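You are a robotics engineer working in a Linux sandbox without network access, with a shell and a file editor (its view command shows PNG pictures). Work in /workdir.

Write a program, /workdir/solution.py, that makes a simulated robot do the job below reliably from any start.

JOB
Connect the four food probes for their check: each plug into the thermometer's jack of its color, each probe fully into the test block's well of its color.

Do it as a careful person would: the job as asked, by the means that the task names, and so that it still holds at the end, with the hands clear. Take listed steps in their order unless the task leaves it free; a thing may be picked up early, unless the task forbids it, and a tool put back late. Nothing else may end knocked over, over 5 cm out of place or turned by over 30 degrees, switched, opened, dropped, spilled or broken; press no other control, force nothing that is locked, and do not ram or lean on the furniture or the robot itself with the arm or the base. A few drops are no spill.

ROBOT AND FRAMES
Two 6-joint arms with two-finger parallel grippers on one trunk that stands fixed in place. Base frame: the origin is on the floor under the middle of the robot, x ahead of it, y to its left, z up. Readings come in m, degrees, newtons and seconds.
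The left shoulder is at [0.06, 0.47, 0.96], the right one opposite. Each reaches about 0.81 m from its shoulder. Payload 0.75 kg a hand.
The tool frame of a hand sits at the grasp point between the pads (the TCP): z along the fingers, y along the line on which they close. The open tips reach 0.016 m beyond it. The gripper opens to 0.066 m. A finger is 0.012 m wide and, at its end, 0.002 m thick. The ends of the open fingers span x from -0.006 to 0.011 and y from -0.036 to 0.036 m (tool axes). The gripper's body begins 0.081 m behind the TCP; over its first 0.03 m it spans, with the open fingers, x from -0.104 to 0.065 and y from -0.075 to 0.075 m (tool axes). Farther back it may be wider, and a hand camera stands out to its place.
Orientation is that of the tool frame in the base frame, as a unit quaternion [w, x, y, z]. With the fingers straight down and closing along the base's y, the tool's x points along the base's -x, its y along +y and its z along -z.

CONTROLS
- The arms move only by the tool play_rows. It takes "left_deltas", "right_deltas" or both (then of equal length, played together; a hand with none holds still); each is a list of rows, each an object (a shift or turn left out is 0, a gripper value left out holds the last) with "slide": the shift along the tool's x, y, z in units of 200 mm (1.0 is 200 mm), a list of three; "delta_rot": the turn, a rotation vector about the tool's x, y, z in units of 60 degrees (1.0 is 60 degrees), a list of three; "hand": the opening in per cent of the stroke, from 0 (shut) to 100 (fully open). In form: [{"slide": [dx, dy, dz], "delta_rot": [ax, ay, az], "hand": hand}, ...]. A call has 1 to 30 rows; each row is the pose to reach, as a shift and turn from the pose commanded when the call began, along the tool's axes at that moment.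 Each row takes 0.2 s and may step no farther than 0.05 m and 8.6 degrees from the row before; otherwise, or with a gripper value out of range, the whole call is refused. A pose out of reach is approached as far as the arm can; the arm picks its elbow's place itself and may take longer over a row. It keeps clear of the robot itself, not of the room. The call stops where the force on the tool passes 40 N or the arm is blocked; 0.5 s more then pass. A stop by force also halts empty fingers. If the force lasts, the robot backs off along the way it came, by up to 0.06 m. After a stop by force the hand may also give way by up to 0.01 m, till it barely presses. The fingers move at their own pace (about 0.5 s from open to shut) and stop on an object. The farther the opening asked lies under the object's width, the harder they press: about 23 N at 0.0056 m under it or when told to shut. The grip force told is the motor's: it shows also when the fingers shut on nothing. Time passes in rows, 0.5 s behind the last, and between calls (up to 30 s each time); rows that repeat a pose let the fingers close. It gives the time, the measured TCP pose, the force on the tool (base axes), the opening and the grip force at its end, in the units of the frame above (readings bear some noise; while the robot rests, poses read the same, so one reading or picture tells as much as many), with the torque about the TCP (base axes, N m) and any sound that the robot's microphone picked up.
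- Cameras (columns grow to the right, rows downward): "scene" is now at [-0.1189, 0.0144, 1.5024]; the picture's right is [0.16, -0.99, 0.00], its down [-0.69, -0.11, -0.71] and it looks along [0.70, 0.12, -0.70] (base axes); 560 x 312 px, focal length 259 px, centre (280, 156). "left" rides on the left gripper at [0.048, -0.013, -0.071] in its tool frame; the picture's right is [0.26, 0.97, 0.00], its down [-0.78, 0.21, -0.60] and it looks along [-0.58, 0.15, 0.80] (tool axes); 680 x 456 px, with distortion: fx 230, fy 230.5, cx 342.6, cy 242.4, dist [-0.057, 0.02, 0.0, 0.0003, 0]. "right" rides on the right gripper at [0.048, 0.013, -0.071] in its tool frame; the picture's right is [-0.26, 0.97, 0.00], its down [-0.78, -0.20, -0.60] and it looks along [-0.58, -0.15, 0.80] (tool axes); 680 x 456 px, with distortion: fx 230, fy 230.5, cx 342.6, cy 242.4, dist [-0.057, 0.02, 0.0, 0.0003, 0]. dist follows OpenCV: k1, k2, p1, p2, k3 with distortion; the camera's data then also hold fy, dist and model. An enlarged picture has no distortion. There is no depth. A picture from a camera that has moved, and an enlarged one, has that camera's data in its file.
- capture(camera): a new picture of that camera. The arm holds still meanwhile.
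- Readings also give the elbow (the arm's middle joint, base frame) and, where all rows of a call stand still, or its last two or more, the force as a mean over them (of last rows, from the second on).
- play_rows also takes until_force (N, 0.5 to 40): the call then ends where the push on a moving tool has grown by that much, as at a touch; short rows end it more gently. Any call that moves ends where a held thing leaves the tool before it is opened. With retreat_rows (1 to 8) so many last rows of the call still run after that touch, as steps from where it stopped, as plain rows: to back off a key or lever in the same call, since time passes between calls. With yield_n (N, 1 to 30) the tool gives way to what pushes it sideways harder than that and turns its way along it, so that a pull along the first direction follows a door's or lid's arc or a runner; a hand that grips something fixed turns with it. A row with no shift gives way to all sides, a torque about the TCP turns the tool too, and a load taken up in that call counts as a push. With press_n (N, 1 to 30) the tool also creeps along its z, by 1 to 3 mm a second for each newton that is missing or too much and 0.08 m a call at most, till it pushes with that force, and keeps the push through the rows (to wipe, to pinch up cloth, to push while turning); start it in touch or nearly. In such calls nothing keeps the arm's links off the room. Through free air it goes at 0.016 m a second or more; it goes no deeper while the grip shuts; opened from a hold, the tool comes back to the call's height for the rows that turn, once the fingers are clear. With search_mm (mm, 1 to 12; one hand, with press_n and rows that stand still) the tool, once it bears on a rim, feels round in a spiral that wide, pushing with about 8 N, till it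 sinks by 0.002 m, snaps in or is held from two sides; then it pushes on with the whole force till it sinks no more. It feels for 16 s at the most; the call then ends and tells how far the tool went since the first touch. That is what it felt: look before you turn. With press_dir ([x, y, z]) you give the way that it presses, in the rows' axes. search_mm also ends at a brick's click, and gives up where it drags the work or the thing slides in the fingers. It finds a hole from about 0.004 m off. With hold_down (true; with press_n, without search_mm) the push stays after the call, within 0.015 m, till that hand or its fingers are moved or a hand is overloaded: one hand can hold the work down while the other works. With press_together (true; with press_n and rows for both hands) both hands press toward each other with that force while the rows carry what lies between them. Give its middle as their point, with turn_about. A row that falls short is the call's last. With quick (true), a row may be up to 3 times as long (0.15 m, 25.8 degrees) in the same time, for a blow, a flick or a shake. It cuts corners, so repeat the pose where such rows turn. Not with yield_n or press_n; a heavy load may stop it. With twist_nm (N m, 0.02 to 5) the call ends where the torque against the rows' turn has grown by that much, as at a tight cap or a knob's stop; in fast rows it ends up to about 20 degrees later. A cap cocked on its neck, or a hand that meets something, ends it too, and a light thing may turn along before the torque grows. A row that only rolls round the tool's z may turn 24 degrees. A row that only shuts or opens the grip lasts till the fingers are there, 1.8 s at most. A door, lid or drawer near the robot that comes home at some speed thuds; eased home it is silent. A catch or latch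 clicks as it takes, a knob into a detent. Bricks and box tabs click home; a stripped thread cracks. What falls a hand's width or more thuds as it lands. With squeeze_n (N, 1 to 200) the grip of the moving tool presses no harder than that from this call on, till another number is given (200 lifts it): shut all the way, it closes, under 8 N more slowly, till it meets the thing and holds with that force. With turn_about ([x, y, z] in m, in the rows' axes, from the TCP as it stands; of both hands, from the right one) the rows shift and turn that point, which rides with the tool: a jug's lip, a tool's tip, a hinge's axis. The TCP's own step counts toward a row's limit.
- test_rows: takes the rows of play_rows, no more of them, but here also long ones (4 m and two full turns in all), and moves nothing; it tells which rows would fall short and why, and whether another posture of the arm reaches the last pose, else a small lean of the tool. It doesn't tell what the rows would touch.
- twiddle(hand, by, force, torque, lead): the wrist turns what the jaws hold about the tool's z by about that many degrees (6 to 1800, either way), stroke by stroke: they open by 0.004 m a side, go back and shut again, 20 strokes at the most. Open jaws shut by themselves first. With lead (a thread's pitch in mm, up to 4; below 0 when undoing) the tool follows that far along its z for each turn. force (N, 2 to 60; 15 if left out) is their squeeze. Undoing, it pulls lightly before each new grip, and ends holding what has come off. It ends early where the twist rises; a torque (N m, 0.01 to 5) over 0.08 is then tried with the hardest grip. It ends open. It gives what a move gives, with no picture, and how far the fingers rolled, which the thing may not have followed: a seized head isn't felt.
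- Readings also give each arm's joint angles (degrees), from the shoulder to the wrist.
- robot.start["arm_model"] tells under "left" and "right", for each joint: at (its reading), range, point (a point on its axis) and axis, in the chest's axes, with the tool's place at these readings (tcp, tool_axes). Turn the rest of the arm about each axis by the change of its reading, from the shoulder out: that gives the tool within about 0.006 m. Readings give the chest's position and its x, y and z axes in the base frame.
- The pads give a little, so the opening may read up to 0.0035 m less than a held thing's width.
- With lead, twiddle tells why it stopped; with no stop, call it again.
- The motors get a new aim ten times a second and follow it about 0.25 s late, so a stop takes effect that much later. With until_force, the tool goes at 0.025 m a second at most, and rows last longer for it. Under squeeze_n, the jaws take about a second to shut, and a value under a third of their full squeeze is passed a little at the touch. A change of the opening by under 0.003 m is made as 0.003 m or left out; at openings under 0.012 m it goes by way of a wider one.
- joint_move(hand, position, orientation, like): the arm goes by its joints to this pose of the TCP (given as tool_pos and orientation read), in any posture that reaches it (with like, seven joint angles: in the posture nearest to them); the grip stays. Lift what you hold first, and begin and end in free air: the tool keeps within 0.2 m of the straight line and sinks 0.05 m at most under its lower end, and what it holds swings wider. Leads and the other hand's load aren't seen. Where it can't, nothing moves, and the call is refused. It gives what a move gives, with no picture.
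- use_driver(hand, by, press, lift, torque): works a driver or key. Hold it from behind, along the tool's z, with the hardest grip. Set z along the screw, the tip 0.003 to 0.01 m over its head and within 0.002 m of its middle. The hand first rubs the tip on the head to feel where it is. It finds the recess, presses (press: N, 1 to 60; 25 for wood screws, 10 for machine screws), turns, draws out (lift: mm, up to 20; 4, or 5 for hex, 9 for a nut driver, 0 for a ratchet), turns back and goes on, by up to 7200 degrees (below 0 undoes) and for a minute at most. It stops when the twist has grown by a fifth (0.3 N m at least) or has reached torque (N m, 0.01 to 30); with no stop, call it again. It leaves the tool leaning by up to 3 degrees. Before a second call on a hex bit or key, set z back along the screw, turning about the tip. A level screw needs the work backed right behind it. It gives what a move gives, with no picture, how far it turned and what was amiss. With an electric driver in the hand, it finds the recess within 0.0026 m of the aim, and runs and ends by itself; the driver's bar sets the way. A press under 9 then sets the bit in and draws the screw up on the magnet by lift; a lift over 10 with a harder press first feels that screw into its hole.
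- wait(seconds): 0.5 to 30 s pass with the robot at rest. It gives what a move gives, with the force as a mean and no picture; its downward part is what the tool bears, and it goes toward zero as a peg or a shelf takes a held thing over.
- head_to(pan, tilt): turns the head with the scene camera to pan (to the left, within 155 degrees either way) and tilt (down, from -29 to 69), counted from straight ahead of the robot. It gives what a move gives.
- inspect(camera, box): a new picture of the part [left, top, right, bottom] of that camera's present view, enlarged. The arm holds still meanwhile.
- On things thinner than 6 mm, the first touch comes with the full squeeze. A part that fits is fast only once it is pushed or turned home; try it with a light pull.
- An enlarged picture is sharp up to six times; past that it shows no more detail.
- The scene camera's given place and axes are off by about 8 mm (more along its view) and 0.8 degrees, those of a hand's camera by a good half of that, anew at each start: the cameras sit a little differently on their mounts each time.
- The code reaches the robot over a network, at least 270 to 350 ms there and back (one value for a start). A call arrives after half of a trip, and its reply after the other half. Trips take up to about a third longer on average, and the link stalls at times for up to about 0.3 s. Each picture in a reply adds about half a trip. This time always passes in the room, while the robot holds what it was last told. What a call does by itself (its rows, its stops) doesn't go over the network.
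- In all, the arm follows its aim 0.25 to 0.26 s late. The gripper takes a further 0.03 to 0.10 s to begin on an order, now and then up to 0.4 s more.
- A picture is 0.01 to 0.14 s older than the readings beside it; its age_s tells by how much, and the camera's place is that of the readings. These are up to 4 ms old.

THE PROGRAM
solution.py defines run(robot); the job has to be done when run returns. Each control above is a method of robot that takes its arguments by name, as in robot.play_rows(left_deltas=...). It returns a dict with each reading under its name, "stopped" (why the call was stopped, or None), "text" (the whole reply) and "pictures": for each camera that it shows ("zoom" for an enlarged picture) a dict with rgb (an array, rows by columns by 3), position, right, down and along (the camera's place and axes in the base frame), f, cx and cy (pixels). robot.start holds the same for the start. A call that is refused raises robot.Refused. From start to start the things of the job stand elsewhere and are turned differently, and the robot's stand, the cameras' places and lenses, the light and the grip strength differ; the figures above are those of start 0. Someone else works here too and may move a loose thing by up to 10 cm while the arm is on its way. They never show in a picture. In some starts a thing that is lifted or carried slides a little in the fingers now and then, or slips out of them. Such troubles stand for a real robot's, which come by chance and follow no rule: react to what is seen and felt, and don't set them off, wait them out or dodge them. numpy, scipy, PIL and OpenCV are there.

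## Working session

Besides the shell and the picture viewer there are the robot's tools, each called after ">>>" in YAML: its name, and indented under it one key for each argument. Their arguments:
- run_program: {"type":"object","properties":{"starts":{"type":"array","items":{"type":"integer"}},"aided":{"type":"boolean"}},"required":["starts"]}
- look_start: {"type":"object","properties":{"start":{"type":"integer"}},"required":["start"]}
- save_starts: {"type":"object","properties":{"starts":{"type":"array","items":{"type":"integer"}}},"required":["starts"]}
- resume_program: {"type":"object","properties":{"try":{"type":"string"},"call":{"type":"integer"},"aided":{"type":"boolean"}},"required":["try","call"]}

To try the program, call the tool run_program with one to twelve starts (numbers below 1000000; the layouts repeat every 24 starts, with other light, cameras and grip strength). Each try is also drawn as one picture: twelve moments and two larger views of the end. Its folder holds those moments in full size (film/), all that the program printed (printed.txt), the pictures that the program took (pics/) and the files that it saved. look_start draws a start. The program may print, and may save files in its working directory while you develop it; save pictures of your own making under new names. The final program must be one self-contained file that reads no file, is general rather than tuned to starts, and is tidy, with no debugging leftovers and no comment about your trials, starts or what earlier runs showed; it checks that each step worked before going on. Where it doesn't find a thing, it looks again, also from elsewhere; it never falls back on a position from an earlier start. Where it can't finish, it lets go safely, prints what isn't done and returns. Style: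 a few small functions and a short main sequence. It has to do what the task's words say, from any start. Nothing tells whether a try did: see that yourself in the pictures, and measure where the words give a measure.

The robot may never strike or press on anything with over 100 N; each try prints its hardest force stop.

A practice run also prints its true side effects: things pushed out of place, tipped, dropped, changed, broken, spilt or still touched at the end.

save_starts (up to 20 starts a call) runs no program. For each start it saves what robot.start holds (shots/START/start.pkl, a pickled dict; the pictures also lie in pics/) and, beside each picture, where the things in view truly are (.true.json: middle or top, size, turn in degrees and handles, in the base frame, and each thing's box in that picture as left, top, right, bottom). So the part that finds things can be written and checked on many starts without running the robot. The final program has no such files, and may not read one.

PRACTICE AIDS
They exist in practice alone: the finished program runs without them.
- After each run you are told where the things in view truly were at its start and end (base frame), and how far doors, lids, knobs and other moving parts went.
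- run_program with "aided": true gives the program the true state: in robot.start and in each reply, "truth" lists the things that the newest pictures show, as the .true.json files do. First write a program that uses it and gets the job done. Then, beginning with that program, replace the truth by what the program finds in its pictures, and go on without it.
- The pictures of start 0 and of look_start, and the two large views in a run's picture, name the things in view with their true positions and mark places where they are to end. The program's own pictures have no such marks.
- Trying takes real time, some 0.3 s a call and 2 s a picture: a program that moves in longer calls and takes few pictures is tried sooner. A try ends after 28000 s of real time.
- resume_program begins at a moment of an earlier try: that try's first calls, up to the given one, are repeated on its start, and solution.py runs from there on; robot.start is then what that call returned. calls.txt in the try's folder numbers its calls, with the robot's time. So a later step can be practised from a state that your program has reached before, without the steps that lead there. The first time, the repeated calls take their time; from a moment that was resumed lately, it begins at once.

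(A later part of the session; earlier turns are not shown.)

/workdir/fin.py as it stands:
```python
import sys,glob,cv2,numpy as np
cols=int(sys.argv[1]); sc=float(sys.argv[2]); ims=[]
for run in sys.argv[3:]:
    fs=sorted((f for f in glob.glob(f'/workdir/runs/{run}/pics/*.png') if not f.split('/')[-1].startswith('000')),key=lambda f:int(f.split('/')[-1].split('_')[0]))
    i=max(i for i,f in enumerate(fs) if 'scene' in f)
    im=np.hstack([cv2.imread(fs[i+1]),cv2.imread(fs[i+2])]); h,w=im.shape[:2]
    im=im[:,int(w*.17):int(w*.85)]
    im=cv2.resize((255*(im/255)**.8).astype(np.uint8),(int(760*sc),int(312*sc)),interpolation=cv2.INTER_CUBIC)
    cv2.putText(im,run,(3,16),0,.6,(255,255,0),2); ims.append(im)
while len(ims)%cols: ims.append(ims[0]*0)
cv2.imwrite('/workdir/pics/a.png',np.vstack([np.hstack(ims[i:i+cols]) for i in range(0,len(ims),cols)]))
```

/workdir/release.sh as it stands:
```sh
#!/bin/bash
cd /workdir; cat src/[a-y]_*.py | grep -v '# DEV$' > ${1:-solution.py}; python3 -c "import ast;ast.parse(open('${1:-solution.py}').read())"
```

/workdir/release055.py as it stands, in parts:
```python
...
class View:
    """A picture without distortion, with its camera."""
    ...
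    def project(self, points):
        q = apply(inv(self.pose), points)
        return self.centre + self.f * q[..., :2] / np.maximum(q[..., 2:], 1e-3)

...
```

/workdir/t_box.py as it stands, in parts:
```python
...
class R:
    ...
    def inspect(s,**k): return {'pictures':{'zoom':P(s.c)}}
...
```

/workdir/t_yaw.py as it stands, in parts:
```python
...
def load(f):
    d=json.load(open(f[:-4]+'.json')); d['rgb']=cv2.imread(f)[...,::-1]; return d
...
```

>>> run_program:
  starts: [516,517,518,519,520,521,522,523,524,525,526,527]

```text
start 516: the program ran to its end; ended at 617 s after 393 calls; force stops 0; side effects: none; picture: runs/055_start516/film.png
truly, at the start (base frame, m): yellow lead middle [0.294, -0.025, 0.913]; yellow plug middle [0.292, 0.225, 0.916], turned -70.0 degrees; yellow probe middle [0.296, -0.302, 0.917], turned -149.0 degrees; blue lead middle [0.392, 0.057, 0.913]; blue plug middle [0.423, 0.305, 0.916], turned -108.0 degrees; blue probe middle [0.364, -0.217, 0.917], turned -163.0 degrees; red lead middle [0.389, -0.093, 0.914]; red plug middle [0.371, 0.156, 0.916], turned -96.0 degrees; red probe middle [0.391, -0.369, 0.917], turned -2.0 degrees; green lead middle [0.416, -0.024, 0.913]; green plug middle [0.398, 0.225, 0.917], turned -83.0 degrees; green probe middle [0.423, -0.3, 0.917], turned -89.0 degrees; bench thermometer middle [0.495, 0.058, 0.938], turned -82.0 degrees; test block middle [0.51, -0.236, 0.938], turned -93.0 degrees; measuring jug middle [0.675, -0.06, 0.982], turned 20.0 degrees; pomegranate middle [0.65, -0.195, 0.954], turned -90.0 degrees
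truly, at the end (base frame, m): yellow lead middle [0.378, -0.102, 0.929]; yellow plug middle [0.474, 0.084, 0.94], turned -4.0 degrees; yellow probe middle [0.478, -0.292, 0.94], turned -102.0 degrees; blue lead middle [0.361, -0.091, 0.921]; blue plug middle [0.474, 0.012, 0.94], turned -89.0 degrees; blue probe middle [0.478, -0.256, 0.94], turned -124.0 degrees; red lead middle [0.367, -0.047, 0.921]; red plug middle [0.474, 0.12, 0.94], turned -58.0 degrees; red probe middle [0.478, -0.22, 0.94], turned -137.0 degrees; green lead middle [0.342, -0.069, 0.922]; green plug middle [0.474, 0.048, 0.94], turned -84.0 degrees; green probe middle [0.478, -0.184, 0.94], turned 138.0 degrees; test block middle [0.524, -0.238, 0.938], turned -90.0 degrees
truly, parts that move: steel roll-top box lid turns from 0 (shut) to 78 (open) degrees: -0 at the start, -0 to -0 on the way, -0 at the end
All plugs and probes are seated.

start 517: the program ran to its end; ended at 664 s after 433 calls; force stops 2, the hardest at 40 N; side effects: none; picture: runs/055_start517/film.png
truly, at the start (base frame, m): yellow lead middle [0.305, -0.117, 0.913]; yellow plug middle [0.299, 0.133, 0.916], turned -69.0 degrees; yellow probe middle [0.311, -0.394, 0.917], turned -148.0 degrees; blue lead middle [0.345, -0.125, 0.913]; blue plug middle [0.339, 0.125, 0.916], turned -80.0 degrees; blue probe middle [0.352, -0.401, 0.917], turned -152.0 degrees; red lead middle [0.395, -0.202, 0.913]; red plug middle [0.395, 0.048, 0.916], turned -115.0 degrees; red probe middle [0.394, -0.478, 0.917], turned -41.0 degrees; green lead middle [0.438, -0.122, 0.913]; green plug middle [0.44, 0.128, 0.916], turned -63.0 degrees; green probe middle [0.437, -0.399, 0.917], turned -103.0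 degrees; test block middle [0.511, -0.34, 0.938], turned -95.0 degrees; bench thermometer middle [0.511, -0.04, 0.938], turned -92.0 degrees; measuring jug middle [0.675, -0.16, 0.982], turned 20.0 degrees; pomegranate middle [0.65, -0.295, 0.954], turned -90.0 degrees
truly, at the end (base frame, m): yellow lead middle [0.377, -0.207, 0.93]; yellow plug middle [0.473, -0.022, 0.94], turned 77.0 degrees; yellow probe middle [0.478, -0.398, 0.94], turned 139.0 degrees; blue lead middle [0.346, -0.22, 0.923]; blue plug middle [0.473, -0.094, 0.94], turned 58.0 degrees; blue probe middle [0.478, -0.362, 0.94], turned -150.0 degrees; red lead middle [0.366, -0.155, 0.92]; red plug middle [0.472, 0.014, 0.94], turned -87.0 degrees; red probe middle [0.478, -0.326, 0.94], turned -119.0 degrees; green lead middle [0.343, -0.184, 0.922]; green plug middle [0.473, -0.058, 0.94], turned -89.0 degrees; green probe middle [0.478, -0.29, 0.94], turned -90.0 degrees; test block middle [0.524, -0.344, 0.938], turned -90.0 degrees
red plug: it did not go fully home
All plugs and probes are seated.

start 518: the program ran to its end; ended at 626 s after 404 calls; force stops 0; side effects: none; picture: runs/055_start518/film.png
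truly, at the start (base frame, m): yellow lead middle [0.303, -0.089, 0.913]; yellow plug middle [0.307, 0.161, 0.916], turned -72.0 degrees; yellow probe middle [0.299, -0.365, 0.917], turned -151.0 degrees; blue lead middle [0.378, 0.002, 0.913]; blue plug middle [0.401, 0.251, 0.916], turned 34.0 degrees; blue probe middle [0.354, -0.273, 0.917], turned 99.0 degrees; red lead middle [0.395, -0.07, 0.913]; red plug middle [0.372, 0.179, 0.917], turned -76.0 degrees; red probe middle [0.396, -0.346, 0.917], turned -90.0 degrees; green lead middle [0.434, -0.037, 0.913]; green plug middle [0.433, 0.213, 0.916], turned -62.0 degrees; green probe middle [0.434, -0.314, 0.917], turned -103.0 degrees; bench thermometer middle [0.506, 0.078, 0.938], turned -82.0 degrees; test block middle [0.505, -0.226, 0.938], turned -93.0 degrees; measuring jug middle [0.675, -0.06, 0.982], turned 20.0 degrees; pomegranate middle [0.65, -0.195, 0.954], turned -90.0 degrees
truly, at the end (base frame, m): yellow lead middle [0.382, -0.084, 0.926]; yellow plug middle [0.474, 0.102, 0.94], turned -65.0 degrees; yellow probe middle [0.478, -0.283, 0.94], turned -169.0 degrees; blue lead middle [0.372, -0.087, 0.924]; blue plug middle [0.474, 0.03, 0.94], turned -90.0 degrees; blue probe middle [0.478, -0.247, 0.94], turned -90.0 degrees; red lead middle [0.369, -0.034, 0.921]; red plug middle [0.474, 0.138, 0.94], turned -57.0 degrees; red probe middle [0.478, -0.211, 0.94], turned -112.0 degrees; green lead middle [0.432, -0.048, 0.921]; green plug middle [0.474, 0.066, 0.94], turned -101.0 degrees; green probe middle [0.478, -0.175, 0.94], turned -90.0 degrees
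truly, parts that move: steel roll-top box lid turns from 0 (shut) to 78 (open) degrees: -0 at the start, -0 to -0 on the way, -0 at the end
All plugs and probes are seated.

start 519: the program ran to its end; ended at 584 s after 385 calls; force stops 0; side effects: none; picture: runs/055_start519/film.png
truly, at the start (base frame, m): yellow lead middle [0.314, 0.026, 0.913]; yellow plug middle [0.321, 0.276, 0.916], turned -72.0 degrees; yellow probe middle [0.306, -0.25, 0.917], turned -151.0 degrees; blue lead middle [0.368, 0.012, 0.913]; blue plug middle [0.372, 0.262, 0.916], turned -57.0 degrees; blue probe middle [0.365, -0.264, 0.917], turned -178.0 degrees; red lead middle [0.387, -0.114, 0.913]; red plug middle [0.378, 0.136, 0.916], turned -110.0 degrees; red probe middle [0.395, -0.39, 0.917], turned -45.0 degrees; green lead middle [0.434, -0.01, 0.913]; green plug middle [0.432, 0.24, 0.916], turned -62.0 degrees; green probe middle [0.436, -0.286, 0.917], turned -102.0 degrees; bench thermometer middle [0.511, 0.077, 0.938], turned -85.0 degrees; test block middle [0.505, -0.228, 0.938], turned -94.0 degrees; pomegranate middle [0.65, -0.195, 0.954], turned -90.0 degrees; measuring jug middle [0.675, -0.06, 0.982], turned 20.0 degrees
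truly, at the end (base frame, m): yellow lead middle [0.381, -0.091, 0.93]; yellow plug middle [0.474, 0.098, 0.94], turned -67.0 degrees; yellow probe middle [0.478, -0.286, 0.94], turned 102.0 degrees; blue lead middle [0.349, -0.104, 0.922]; blue plug middle [0.474, 0.026, 0.94], turned -86.0 degrees; blue probe middle [0.478, -0.25, 0.94], turned 143.0 degrees; red lead middle [0.369, -0.038, 0.92]; red plug middle [0.474, 0.134, 0.94], turned -76.0 degrees; red probe middle [0.478, -0.214, 0.94], turned -147.0 degrees; green lead middle [0.345, -0.065, 0.921]; green plug middle [0.474, 0.062, 0.94], turned -1.0 degrees; green probe middle [0.478, -0.178, 0.94], turned -168.0 degrees; test block middle [0.524, -0.232, 0.938], turned -90.0 degrees
truly, parts that move: steel roll-top box lid turns from 0 (shut) to 78 (open) degrees: -0 at the start, -0 to -0 on the way, -0 at the end
All plugs and probes are seated.

start 520: the program ran to its end; ended at 718 s after 439 calls; force stops 0; side effects: none; picture: runs/055_start520/film.png
truly, at the start (base frame, m): yellow lead middle [0.396, -0.043, 0.913]; yellow plug middle [0.425, 0.203, 0.916], turned -96.0 degrees; yellow probe middle [0.363, -0.316, 0.917], turned -154.0 degrees; blue lead middle [0.4, -0.159, 0.913]; blue plug middle [0.401, 0.089, 0.917], turned -79.0 degrees; blue probe middle [0.38, -0.435, 0.917], turned 168.0 degrees; red lead middle [0.435, -0.155, 0.913]; red plug middle [0.439, 0.095, 0.916], turned -118.0 degrees; red probe middle [0.43, -0.431, 0.917], turned -41.0 degrees; green lead middle [0.478, -0.133, 0.913]; green plug middle [0.489, 0.117, 0.916], turned -65.0 degrees; green probe middle [0.467, -0.409, 0.917], turned -105.0 degrees; test block middle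 [0.556, -0.321, 0.938], turned -93.0 degrees; bench thermometer middle [0.556, -0.008, 0.938], turned -90.0 degrees
truly, at the end (base frame, m): yellow lead middle [0.433, -0.182, 0.933]; yellow plug middle [0.524, 0.01, 0.94], turned -89.0 degrees; yellow probe middle [0.528, -0.377, 0.94], turned 100.0 degrees; blue lead middle [0.399, -0.192, 0.923]; blue plug middle [0.524, -0.062, 0.94], turned 85.0 degrees; blue probe middle [0.528, -0.341, 0.94], turned -153.0 degrees; red lead middle [0.42, -0.127, 0.921]; red plug middle [0.524, 0.046, 0.94], turned -89.0 degrees; red probe middle [0.528, -0.305, 0.94], turned -126.0 degrees; green lead middle [0.394, -0.156, 0.924]; green plug middle [0.524, -0.026, 0.94], turned -90.0 degrees; green probe middle [0.528, -0.27, 0.94], turned -90.0 degrees; test block middle [0.574, -0.324, 0.938], turned -90.0 degrees
truly, parts that move: steel roll-top box lid turns from 0 (shut) to 78 (open) degrees: -0 at the start, -0 to -0 on the way, -0 at the end
blue plug: its socket does not show
green plug: the left hand can't reach the socket with this hold
All plugs and probes are seated.

start 521: the program ran to its end; ended at 600 s after 401 calls; force stops 0; side effects: none; picture: runs/055_start521/film.png
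truly, at the start (base frame, m): yellow lead middle [0.269, -0.162, 0.913]; yellow plug middle [0.267, 0.088, 0.916], turned -70.0 degrees; yellow probe middle [0.27, -0.438, 0.917], turned -149.0 degrees; blue lead middle [0.326, -0.023, 0.914]; blue plug middle [0.338, 0.227, 0.916], turned -20.0 degrees; blue probe middle [0.309, -0.298, 0.917], turned 130.0 degrees; red lead middle [0.334, -0.162, 0.913]; red plug middle [0.334, 0.087, 0.917], turned -94.0 degrees; red probe middle [0.342, -0.439, 0.917], turned 71.0 degrees; green lead middle [0.381, -0.105, 0.913]; green plug middle [0.372, 0.144, 0.916], turned -61.0 degrees; green probe middle [0.39, -0.382, 0.917], turned -101.0 degrees; test block middle [0.466, -0.332, 0.938], turned -92.0 degrees; bench thermometer middle [0.438, -0.025, 0.938], turned -92.0 degrees; pomegranate middle [0.6, -0.295, 0.954], turned -90.0 degrees; measuring jug middle [0.625, -0.16, 0.982], turned 20.0 degrees
truly, at the end (base frame, m): yellow lead middle [0.326, -0.192, 0.926]; yellow plug middle [0.424, -0.012, 0.94], turned 90.0 degrees; yellow probe middle [0.428, -0.387, 0.94], turned 153.0 degrees; blue lead middle [0.315, -0.199, 0.931]; blue plug middle [0.424, -0.084, 0.94], turned -90.0 degrees; blue probe middle [0.428, -0.352, 0.94], turned -63.0 degrees; red lead middle [0.323, -0.148, 0.922]; red plug middle [0.424, 0.024, 0.94], turned -74.0 degrees; red probe middle [0.428, -0.316, 0.94], turned -110.0 degrees; green lead middle [0.317, -0.172, 0.929]; green plug middle [0.424, -0.048, 0.94], turned -90.0 degrees; green probe middle [0.428, -0.28, 0.94], turned -90.0 degrees; test block middle [0.474, -0.334, 0.938], turned -90.0 degrees; utensil crock middle [0.65, -0.5, 0.99], turned -90.0 degrees
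All plugs and probes are seated.

start 522: the program ran to its end; ended at 614 s after 398 calls; force stops 1, the hardest at 40 N; side effects: none; picture: runs/055_start522/film.png
truly, at the start (base frame, m): yellow lead middle [0.343, 0.078, 0.914]; yellow plug middle [0.385, 0.313, 0.916], turned -86.0 degrees; yellow probe middle [0.313, -0.178, 0.917], turned -154.0 degrees; blue lead middle [0.348, 0.03, 0.913]; blue plug middle [0.345, 0.279, 0.916], turned -80.0 degrees; blue probe middle [0.347, -0.246, 0.917], turned -139.0 degrees; red lead middle [0.394, -0.041, 0.913]; red plug middle [0.403, 0.208, 0.918], turned 175.0 degrees; red probe middle [0.399, -0.318, 0.917], turned 7.0 degrees; green lead middle [0.421, 0.096, 0.913]; green plug middle [0.429, 0.346, 0.916], turned -62.0 degrees; green probe middle [0.411, -0.18, 0.917], turned -104.0 degrees; bench thermometer middle [0.502, 0.085, 0.938], turned -96.0 degrees; test block middle [0.508, -0.147, 0.938], turned -96.0 degrees; pomegranate middle [0.65, -0.145, 0.954], turned -90.0 degrees; measuring jug middle [0.675, -0.01, 0.982], turned 20.0 degrees
truly, at the end (base frame, m): yellow lead middle [0.354, -0.05, 0.924]; yellow probe middle [0.478, -0.205, 0.94], turned 62.0 degrees; blue lead middle [0.34, -0.054, 0.923]; blue plug middle [0.474, 0.027, 0.94], turned -86.0 degrees; blue probe middle [0.478, -0.17, 0.94], turned -153.0 degrees; red lead middle [0.35, -0.006, 0.92]; red plug middle [0.474, 0.135, 0.94], turned -70.0 degrees; red probe middle [0.478, -0.134, 0.94], turned -126.0 degrees; green lead middle [0.424, -0.001, 0.926]; green plug middle [0.474, 0.063, 0.94], turned -92.0 degrees; green probe middle [0.478, -0.098, 0.94], turned -90.0 degrees
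truly, parts that move: steel roll-top box lid turns from 0 (shut) to 78 (open) degrees: -0 at the start, -0 to -0 on the way, -0 at the end
All plugs and probes are seated.

start 523: the program ran to its end; ended at 630 s after 409 calls; force stops 0; side effects: none; picture: runs/055_start523/film.png
truly, at the start (base frame, m): yellow lead middle [0.255, -0.131, 0.913]; yellow plug middle [0.255, 0.119, 0.916], turned -71.0 degrees; yellow probe middle [0.256, -0.408, 0.917], turned -150.0 degrees; blue lead middle [0.321, -0.029, 0.913]; blue plug middle [0.352, 0.218, 0.916], turned -83.0 degrees; blue probe middle [0.294, -0.302, 0.917], turned -150.0 degrees; red lead middle [0.314, -0.2, 0.914]; red plug middle [0.303, 0.049, 0.916], turned -87.0 degrees; red probe middle [0.312, -0.475, 0.917], turned -68.0 degrees; green lead middle [0.354, -0.119, 0.913]; green plug middle [0.331, 0.129, 0.917], turned -84.0 degrees; green probe middle [0.377, -0.395, 0.917], turned -59.0 degrees; test block middle [0.452, -0.268, 0.938], turned -92.0 degrees; pomegranate middle [0.6, -0.295, 0.954], turned -90.0 degrees; utensil crock middle [0.65, -0.5, 0.99], turned -90.0 degrees; measuring jug middle [0.625, -0.16, 0.982], turned 20.0 degrees
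truly, at the end (base frame, m): yellow lead middle [0.298, -0.178, 0.924]; yellow plug middle [0.424, -0.041, 0.94], turned 54.0 degrees; yellow probe middle [0.428, -0.322, 0.94], turned 172.0 degrees; blue lead middle [0.305, -0.153, 0.923]; blue plug middle [0.424, -0.113, 0.94], turned -90.0 degrees; blue probe middle [0.428, -0.286, 0.94], turned -130.0 degrees; red lead middle [0.296, -0.132, 0.922]; red plug middle [0.424, -0.005, 0.94], turned -87.0 degrees; red probe middle [0.428, -0.251, 0.94], turned -132.0 degrees; green lead middle [0.285, -0.147, 0.924]; green plug middle [0.424, -0.077, 0.94], turned 58.0 degrees; green probe middle [0.428, -0.215, 0.94], turned 151.0 degrees; test block middle [0.474, -0.268, 0.938], turned -90.0 degrees; utensil crock middle [0.65, -0.5, 0.99], turned -90.0 degrees
truly, parts that move: steel roll-top box lid turns from 0 (shut) to 78 (open) degrees: -0 at the start, -0 to -0 on the way, -0 at the end
All plugs and probes are seated.

start 524: the program ran to its end; ended at 637 s after 417 calls; force stops 0; side effects: none; picture: runs/055_start524/film.png
truly, at the start (base frame, m): yellow lead middle [0.307, -0.132, 0.913]; yellow plug middle [0.3, 0.118, 0.916], turned -69.0 degrees; yellow probe middle [0.314, -0.408, 0.917], turned -148.0 degrees; blue lead middle [0.42, 0.057, 0.914]; blue plug middle [0.455, 0.303, 0.916], turned -72.0 degrees; blue probe middle [0.352, -0.208, 0.917], turned -145.0 degrees; red lead middle [0.387, -0.129, 0.913]; red plug middle [0.387, 0.12, 0.916], turned -67.0 degrees; red probe middle [0.395, -0.405, 0.917], turned -46.0 degrees; green lead middle [0.44, -0.054, 0.913]; green plug middle [0.459, 0.195, 0.916], turned -59.0 degrees; green probe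 middle [0.433, -0.331, 0.917], turned -157.0 degrees; test block middle [0.5, -0.27, 0.938], turned -88.0 degrees; bench thermometer middle [0.514, 0.022, 0.938], turned -93.0 degrees; pomegranate middle [0.65, -0.245, 0.954], turned -90.0 degrees; measuring jug middle [0.675, -0.11, 0.982], turned 20.0 degrees
truly, at the end (base frame, m): yellow lead middle [0.372, -0.139, 0.921]; yellow plug middle [0.474, 0.038, 0.94], turned -86.0 degrees; yellow probe middle [0.478, -0.322, 0.94], turned -96.0 degrees; blue lead middle [0.355, -0.131, 0.925]; blue plug middle [0.474, -0.033, 0.94], turned -89.0 degrees; blue probe middle [0.478, -0.286, 0.94], turned -90.0 degrees; red lead middle [0.392, -0.077, 0.919]; red plug middle [0.474, 0.075, 0.94], turned -76.0 degrees; red probe middle [0.478, -0.25, 0.94], turned -82.0 degrees; green lead middle [0.408, -0.084, 0.929]; green plug middle [0.474, 0.003, 0.94], turned -91.0 degrees; green probe middle [0.478, -0.214, 0.94], turned -90.0 degrees; test block middle [0.524, -0.268, 0.938], turned -90.0 degrees
truly, parts that move: steel roll-top box lid turns from 0 (shut) to 78 (open) degrees: -0 at the start, -0 to -0 on the way, -0 at the end
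All plugs and probes are seated.

start 525: the program ran to its end; ended at 599 s after 380 calls; force stops 0; side effects: none; picture: runs/055_start525/film.png
truly, at the start (base frame, m): yellow lead middle [0.245, 0.016, 0.913]; yellow plug middle [0.246, 0.265, 0.916], turned -71.0 degrees; yellow probe middle [0.244, -0.261, 0.917], turned -150.0 degrees; blue lead middle [0.307, 0.014, 0.913]; blue plug middle [0.311, 0.264, 0.916], turned -83.0 degrees; blue probe middle [0.304, -0.262, 0.917], turned -155.0 degrees; red lead middle [0.353, -0.012, 0.913]; red plug middle [0.351, 0.238, 0.916], turned -114.0 degrees; red probe middle [0.355, -0.288, 0.917], turned -41.0 degrees; green lead middle [0.389, 0.037, 0.913]; green plug middle [0.385, 0.286, 0.916], turned -62.0 degrees; green probe middle [0.392, -0.24, 0.917], turned -102.0 degrees; bench thermometer middle [0.465, 0.103, 0.938], turned -93.0 degrees; test block middle [0.461, -0.192, 0.938], turned -86.0 degrees; pomegranate middle [0.6, -0.145, 0.954], turned -90.0 degrees; measuring jug middle [0.625, -0.01, 0.982], turned 20.0 degrees
truly, at the end (base frame, m): yellow lead middle [0.322, -0.059, 0.929]; yellow plug middle [0.424, 0.12, 0.94], turned 48.0 degrees; yellow probe middle [0.428, -0.243, 0.94], turned -93.0 degrees; blue lead middle [0.295, -0.073, 0.923]; blue plug middle [0.424, 0.048, 0.94], turned 20.0 degrees; blue probe middle [0.428, -0.207, 0.94], turned -134.0 degrees; red lead middle [0.312, -0.005, 0.921]; red plug middle [0.424, 0.156, 0.94], turned -40.0 degrees; red probe middle [0.428, -0.171, 0.94], turned -115.0 degrees; green lead middle [0.292, -0.034, 0.922]; green probe middle [0.428, -0.135, 0.94], turned 118.0 degrees
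truly, parts that move: steel roll-top box lid turns from 0 (shut) to 78 (open) degrees: -0 at the start, -0 to -0 on the way, -0 at the end
All plugs and probes are seated.

start 526: the program ran to its end; ended at 582 s after 402 calls; force stops 0; side effects: none; picture: runs/055_start526/film.png
truly, at the start (base frame, m): yellow lead middle [0.261, -0.172, 0.913]; yellow plug middle [0.274, 0.078, 0.916], turned -70.0 degrees; yellow probe middle [0.248, -0.448, 0.917], turned -155.0 degrees; blue lead middle [0.305, -0.037, 0.914]; blue plug middle [0.326, 0.206, 0.916], turned -163.0 degrees; blue probe middle [0.385, -0.293, 0.918], turned -5.0 degrees; red lead middle [0.338, -0.17, 0.913]; red plug middle [0.336, 0.076, 0.916], turned -118.0 degrees; red probe middle [0.318, -0.444, 0.917], turned -110.0 degrees; green lead middle [0.365, -0.116, 0.913]; green plug middle [0.37, 0.134, 0.916], turned -53.0 degrees; green probe middle [0.359, -0.392, 0.917], turned -96.0 degrees; test block middle [0.465, -0.344, 0.938], turned -91.0 degrees; bench thermometer middle [0.446, -0.025, 0.938], turned -85.0 degrees; pomegranate middle [0.6, -0.295, 0.954], turned -90.0 degrees; measuring jug middle [0.625, -0.16, 0.982], turned 20.0 degrees
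truly, at the end (base frame, m): yellow lead middle [0.339, -0.198, 0.932]; yellow plug middle [0.424, -0.002, 0.94], turned 92.0 degrees; yellow probe middle [0.428, -0.398, 0.94], turned -92.0 degrees; blue lead middle [0.301, -0.21, 0.922]; blue plug middle [0.424, -0.073, 0.94], turned -89.0 degrees; blue probe middle [0.428, -0.362, 0.94], turned 145.0 degrees; red lead middle [0.326, -0.144, 0.919]; red plug middle [0.424, 0.034, 0.94], turned -77.0 degrees; red probe middle [0.428, -0.326, 0.94], turned -103.0 degrees; green lead middle [0.309, -0.144, 0.921]; green plug middle [0.424, -0.037, 0.94], turned -90.0 degrees; green probe middle [0.428, -0.29, 0.94], turned -90.0 degrees; test block middle [0.474, -0.344, 0.938], turned -90.0 degrees; utensil crock middle [0.65, -0.5, 0.99], turned -90.0 degrees
All plugs and probes are seated.

start 527: the program ran to its end; ended at 642 s after 420 calls; force stops 0; side effects: none; picture: runs/055_start527/film.png
truly, at the start (base frame, m): yellow lead middle [0.255, -0.063, 0.913]; yellow plug middle [0.257, 0.187, 0.916], turned -71.0 degrees; yellow probe middle [0.252, -0.34, 0.917], turned -150.0 degrees; blue lead middle [0.295, -0.077, 0.913]; blue plug middle [0.293, 0.173, 0.916], turned -81.0 degrees; blue probe middle [0.298, -0.353, 0.917], turned -153.0 degrees; red lead middle [0.322, 0.004, 0.913]; red plug middle [0.313, 0.254, 0.916], turned -113.0 degrees; red probe middle [0.332, -0.272, 0.917], turned -39.0 degrees; green lead middle [0.374, -0.014, 0.913]; green plug middle [0.372, 0.236, 0.916], turned -62.0 degrees; green probe middle [0.377, -0.29, 0.917], turned -102.0 degrees; bench thermometer middle [0.451, 0.036, 0.938], turned -97.0 degrees; test block middle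 [0.455, -0.245, 0.938], turned -85.0 degrees; measuring jug middle [0.625, -0.06, 0.982], turned 20.0 degrees; pomegranate middle [0.6, -0.195, 0.954], turned -90.0 degrees
truly, at the end (base frame, m): yellow lead middle [0.313, -0.115, 0.929]; yellow plug middle [0.424, 0.047, 0.94], turned -4.0 degrees; yellow probe middle [0.428, -0.294, 0.94], turned 98.0 degrees; blue lead middle [0.292, -0.147, 0.923]; blue plug middle [0.424, -0.025, 0.94], turned -88.0 degrees; blue probe middle [0.428, -0.258, 0.94], turned -159.0 degrees; red lead middle [0.307, -0.063, 0.922]; red plug middle [0.424, 0.083, 0.94], turned -13.0 degrees; red probe middle [0.428, -0.222, 0.94], turned -137.0 degrees; green lead middle [0.297, -0.104, 0.925]; green plug middle [0.424, 0.011, 0.94], turned -88.0 degrees; green probe middle [0.428, -0.186, 0.94], turned -90.0 degrees; test block middle [0.474, -0.24, 0.938], turned -90.0 degrees
truly, parts that move: steel roll-top box lid turns from 0 (shut) to 78 (open) degrees: -0 at the start, -0 to -0 on the way, -0 at the end
All plugs and probes are seated.
```

```bash
cd /workdir && ls runs/055_start517 runs/055_start517/film | head -40; python3 fin.py 1 1.5 055_start517 055_start522 055_start525; grep -n -iE "snap|stop|limit|blocked" runs/055_start517/calls.txt | head -30
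```

```text
runs/055_start517:
calls.txt
film
film.png
pics
printed.txt
solution.py

runs/055_start517/film:
00_0s.png
01_32s.png
02_62s.png
03_110s.png
04_154s.png
05_208s.png
06_282s.png
07_371s.png
08_465s.png
09_563s.png
10_626s.png
11_664s.png
```

View /workdir/pics/a.png

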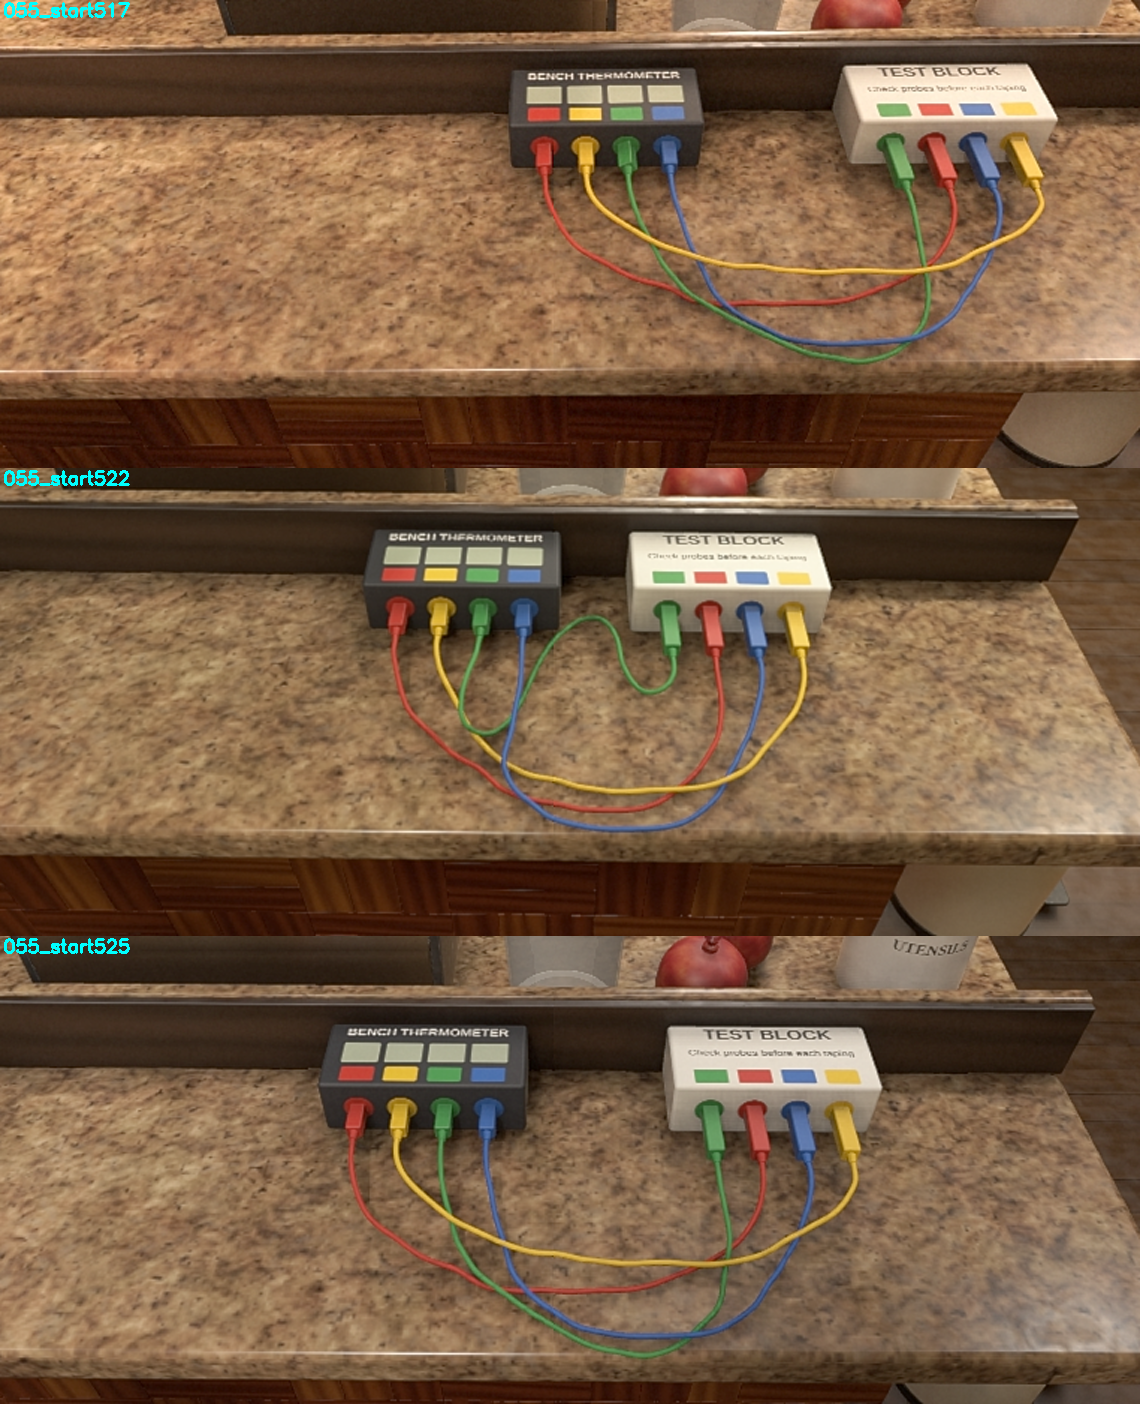

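```bash
cd /workdir && tail -5 runs/055_start517/calls.txt && cat > solution.py <<'EOF'
def run(robot):
    seen = {}
    for pan in (0, -10, 10):
        robot.head_to(pan=pan, tilt=46)
        for r in (robot.capture(camera="scene"), robot.inspect(camera="scene", box=[200, 100, 400, 212])):
            seen.update({t["name"]: t for t in r.get("truth", [])})
    for name, t in seen.items():
        if "plug" in name or "thermo" in name:
            print(name, t["centre"], t.get("yaw"), t.get("size"))
EOF
```

```text
429 660.6 s play_rows
430 661.9 s head_to
431 662.2 s capture
432 662.7 s inspect
433 663.2 s inspect
```

>>> resume_program:
  try: "055_start517"
  call: 433
  aided: true

```text
start 517: the program ran to its end; ended at 671 s after 9 calls; force stops 2, the hardest at 40 N; side effects: none; picture: runs/056_start517/film.png
truly, at the start (base frame, m): yellow lead middle [0.305, -0.117, 0.913]; yellow plug middle [0.299, 0.133, 0.916], turned -69.0 degrees; yellow probe middle [0.311, -0.394, 0.917], turned -148.0 degrees; blue lead middle [0.345, -0.125, 0.913]; blue plug middle [0.339, 0.125, 0.916], turned -80.0 degrees; blue probe middle [0.352, -0.401, 0.917], turned -152.0 degrees; red lead middle [0.395, -0.202, 0.913]; red plug middle [0.395, 0.048, 0.916], turned -115.0 degrees; red probe middle [0.394, -0.478, 0.917], turned -41.0 degrees; green lead middle [0.438, -0.122, 0.913]; green plug middle [0.44, 0.128, 0.916], turned -63.0 degrees; green probe middle [0.437, -0.399, 0.917], turned -103.0 degrees; test block middle [0.511, -0.34, 0.938], turned -95.0 degrees; bench thermometer middle [0.511, -0.04, 0.938], turned -92.0 degrees; measuring jug middle [0.675, -0.16, 0.982], turned 20.0 degrees; pomegranate middle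 [0.65, -0.295, 0.954], turned -90.0 degrees
truly, at the end (base frame, m): yellow lead middle [0.377, -0.207, 0.93]; yellow plug middle [0.473, -0.022, 0.94], turned 77.0 degrees; yellow probe middle [0.478, -0.398, 0.94], turned 139.0 degrees; blue lead middle [0.346, -0.22, 0.923]; blue plug middle [0.473, -0.094, 0.94], turned 58.0 degrees; blue probe middle [0.478, -0.362, 0.94], turned -150.0 degrees; red lead middle [0.366, -0.155, 0.92]; red plug middle [0.472, 0.014, 0.94], turned -87.0 degrees; red probe middle [0.478, -0.326, 0.94], turned -119.0 degrees; green lead middle [0.343, -0.184, 0.922]; green plug middle [0.473, -0.058, 0.94], turned -89.0 degrees; green probe middle [0.478, -0.29, 0.94], turned -90.0 degrees; test block middle [0.524, -0.344, 0.938], turned -90.0 degrees
yellow plug [0.473, -0.022, 0.94] 77.0 [0.013, 0.013, 0.05]
blue plug [0.473, -0.094, 0.94] 58.0 [0.013, 0.013, 0.05]
red plug [0.472, 0.014, 0.94] -87.0 [0.013, 0.013, 0.05]
green plug [0.473, -0.058, 0.94] -89.0 [0.013, 0.013, 0.05]
```

```bash
cd /workdir && cat src/[a-e]_*.py | grep -v '# DEV$' > solution.py && cat >> solution.py <<'EOF'


def run(robot):
    start = dict(robot.start)
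    import pickle
    S = pickle.load(open("/workdir/shots/517/start.pkl", "rb")) if False else None
    def rows(dx, dy, dz, n):
        return [{"slide": [-dx / 0.2 * (i + 1) / n, dy / 0.2 * (i + 1) / n, -dz / 0.2 * (i + 1) / n]} for i in range(n)]
    r = robot.wait(seconds=0.5)
    print(r["left_tool_pos"], r["left_orientation"])
    p = np.array(r["left_tool_pos"])
    r = robot.play_rows(left_deltas=rows(0.50 - p[0], -0.005 - p[1], 0, 24))
    r = robot.play_rows(left_deltas=rows(0, 0, 1.02 - r["left_tool_pos"][2], 8))
    print(r["left_tool_pos"])
    for _ in range(2):
        v = View(robot.capture(camera="left")["pictures"]["left"])
        px = v.project(np.array([0.485, r["left_tool_pos"][1] + 0.005, 0.94]))
        print(px)
        x, y = np.clip(px, [113, 76], [680 - 113, 456 - 76])
        robot.inspect(camera="left", box=[float(x - 113), float(y - 76), float(x + 113), float(y + 76)])
        r = robot.play_rows(left_deltas=rows(0, -0.07, 0, 4))
EOF
sed -i '/import pickle/d; /S = pickle.load/d; /start = dict(robot.start)/d' solution.py
```

```text
(no output)
```

>>> resume_program:
  try: "055_start517"
  call: 433
  aided: true

```text
start 517: the program ran to its end; ended at 677 s after 9 calls; force stops 0; side effects: none; picture: runs/057_start517/film.png
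truly, at the start (base frame, m): yellow lead middle [0.305, -0.117, 0.913]; yellow plug middle [0.299, 0.133, 0.916], turned -69.0 degrees; yellow probe middle [0.311, -0.394, 0.917], turned -148.0 degrees; blue lead middle [0.345, -0.125, 0.913]; blue plug middle [0.339, 0.125, 0.916], turned -80.0 degrees; blue probe middle [0.352, -0.401, 0.917], turned -152.0 degrees; red lead middle [0.395, -0.202, 0.913]; red plug middle [0.395, 0.048, 0.916], turned -115.0 degrees; red probe middle [0.394, -0.478, 0.917], turned -41.0 degrees; green lead middle [0.438, -0.122, 0.913]; green plug middle [0.44, 0.128, 0.916], turned -63.0 degrees; green probe middle [0.437, -0.399, 0.917], turned -103.0 degrees; test block middle [0.511, -0.34, 0.938], turned -95.0 degrees; bench thermometer middle [0.511, -0.04, 0.938], turned -92.0 degrees; measuring jug middle [0.675, -0.16, 0.982], turned 20.0 degrees; pomegranate middle [0.65, -0.295, 0.954], turned -90.0 degrees
truly, at the end (base frame, m): yellow lead middle [0.377, -0.207, 0.93]; yellow probe middle [0.478, -0.398, 0.94], turned 139.0 degrees; blue lead middle [0.346, -0.22, 0.923]; blue plug middle [0.473, -0.094, 0.94], turned 58.0 degrees; blue probe middle [0.478, -0.362, 0.94], turned -150.0 degrees; red lead middle [0.366, -0.155, 0.92]; red plug middle [0.472, 0.014, 0.94], turned -87.0 degrees; red probe middle [0.478, -0.326, 0.94], turned -119.0 degrees; green lead middle [0.343, -0.184, 0.922]; green plug middle [0.473, -0.058, 0.94], turned -89.0 degrees; green probe middle [0.478, -0.29, 0.94], turned -90.0 degrees; bench thermometer middle [0.523, -0.04, 0.938], turned -90.0 degrees; measuring jug middle [0.675, -0.16, 0.982], turned 20.0 degrees; steel roll-top box middle [0.756, 0.135, 1.002], turned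 90.0 degrees; test block middle [0.524, -0.344, 0.938], turned -90.0 degrees; pomegranate middle [0.65, -0.295, 0.954], turned -90.0 degrees
truly, parts that move: steel roll-top box lid turns from 0 (shut) to 78 (open) degrees: -0 at the start, -0 to -0 on the way, -0 at the end
[0.2583, 0.5254, 1.1465] [-0.012, 0.029, 0.999, -0.021]
[0.3956, 0.1601, 1.0112]
[327.17354708 278.78347638]
[329.72429541 273.50774624]
```

```bash
cd /workdir && ./release.sh && cmp solution.py release055.py && cmp solution.py runs/055_start517/solution.py && echo restored; ls runs/057_start517/pics; python3 - <<'EOF'
import cv2,glob,numpy as np
fs=sorted(glob.glob('/workdir/runs/057_start517/pics/*.png'))[-4:]
ims=[cv2.resize(cv2.imread(f),(680,456)) for f in fs]
cv2.imwrite('/workdir/pics/a.png',np.vstack([np.hstack(ims[:2]),np.hstack(ims[2:])]))
EOF
```

```text
restored
485_zoom.json
485_zoom.png
489_left.json
489_left.png
490_zoom.json
490_zoom.png
492_left.json
492_left.png
493_zoom.json
493_zoom.png
```

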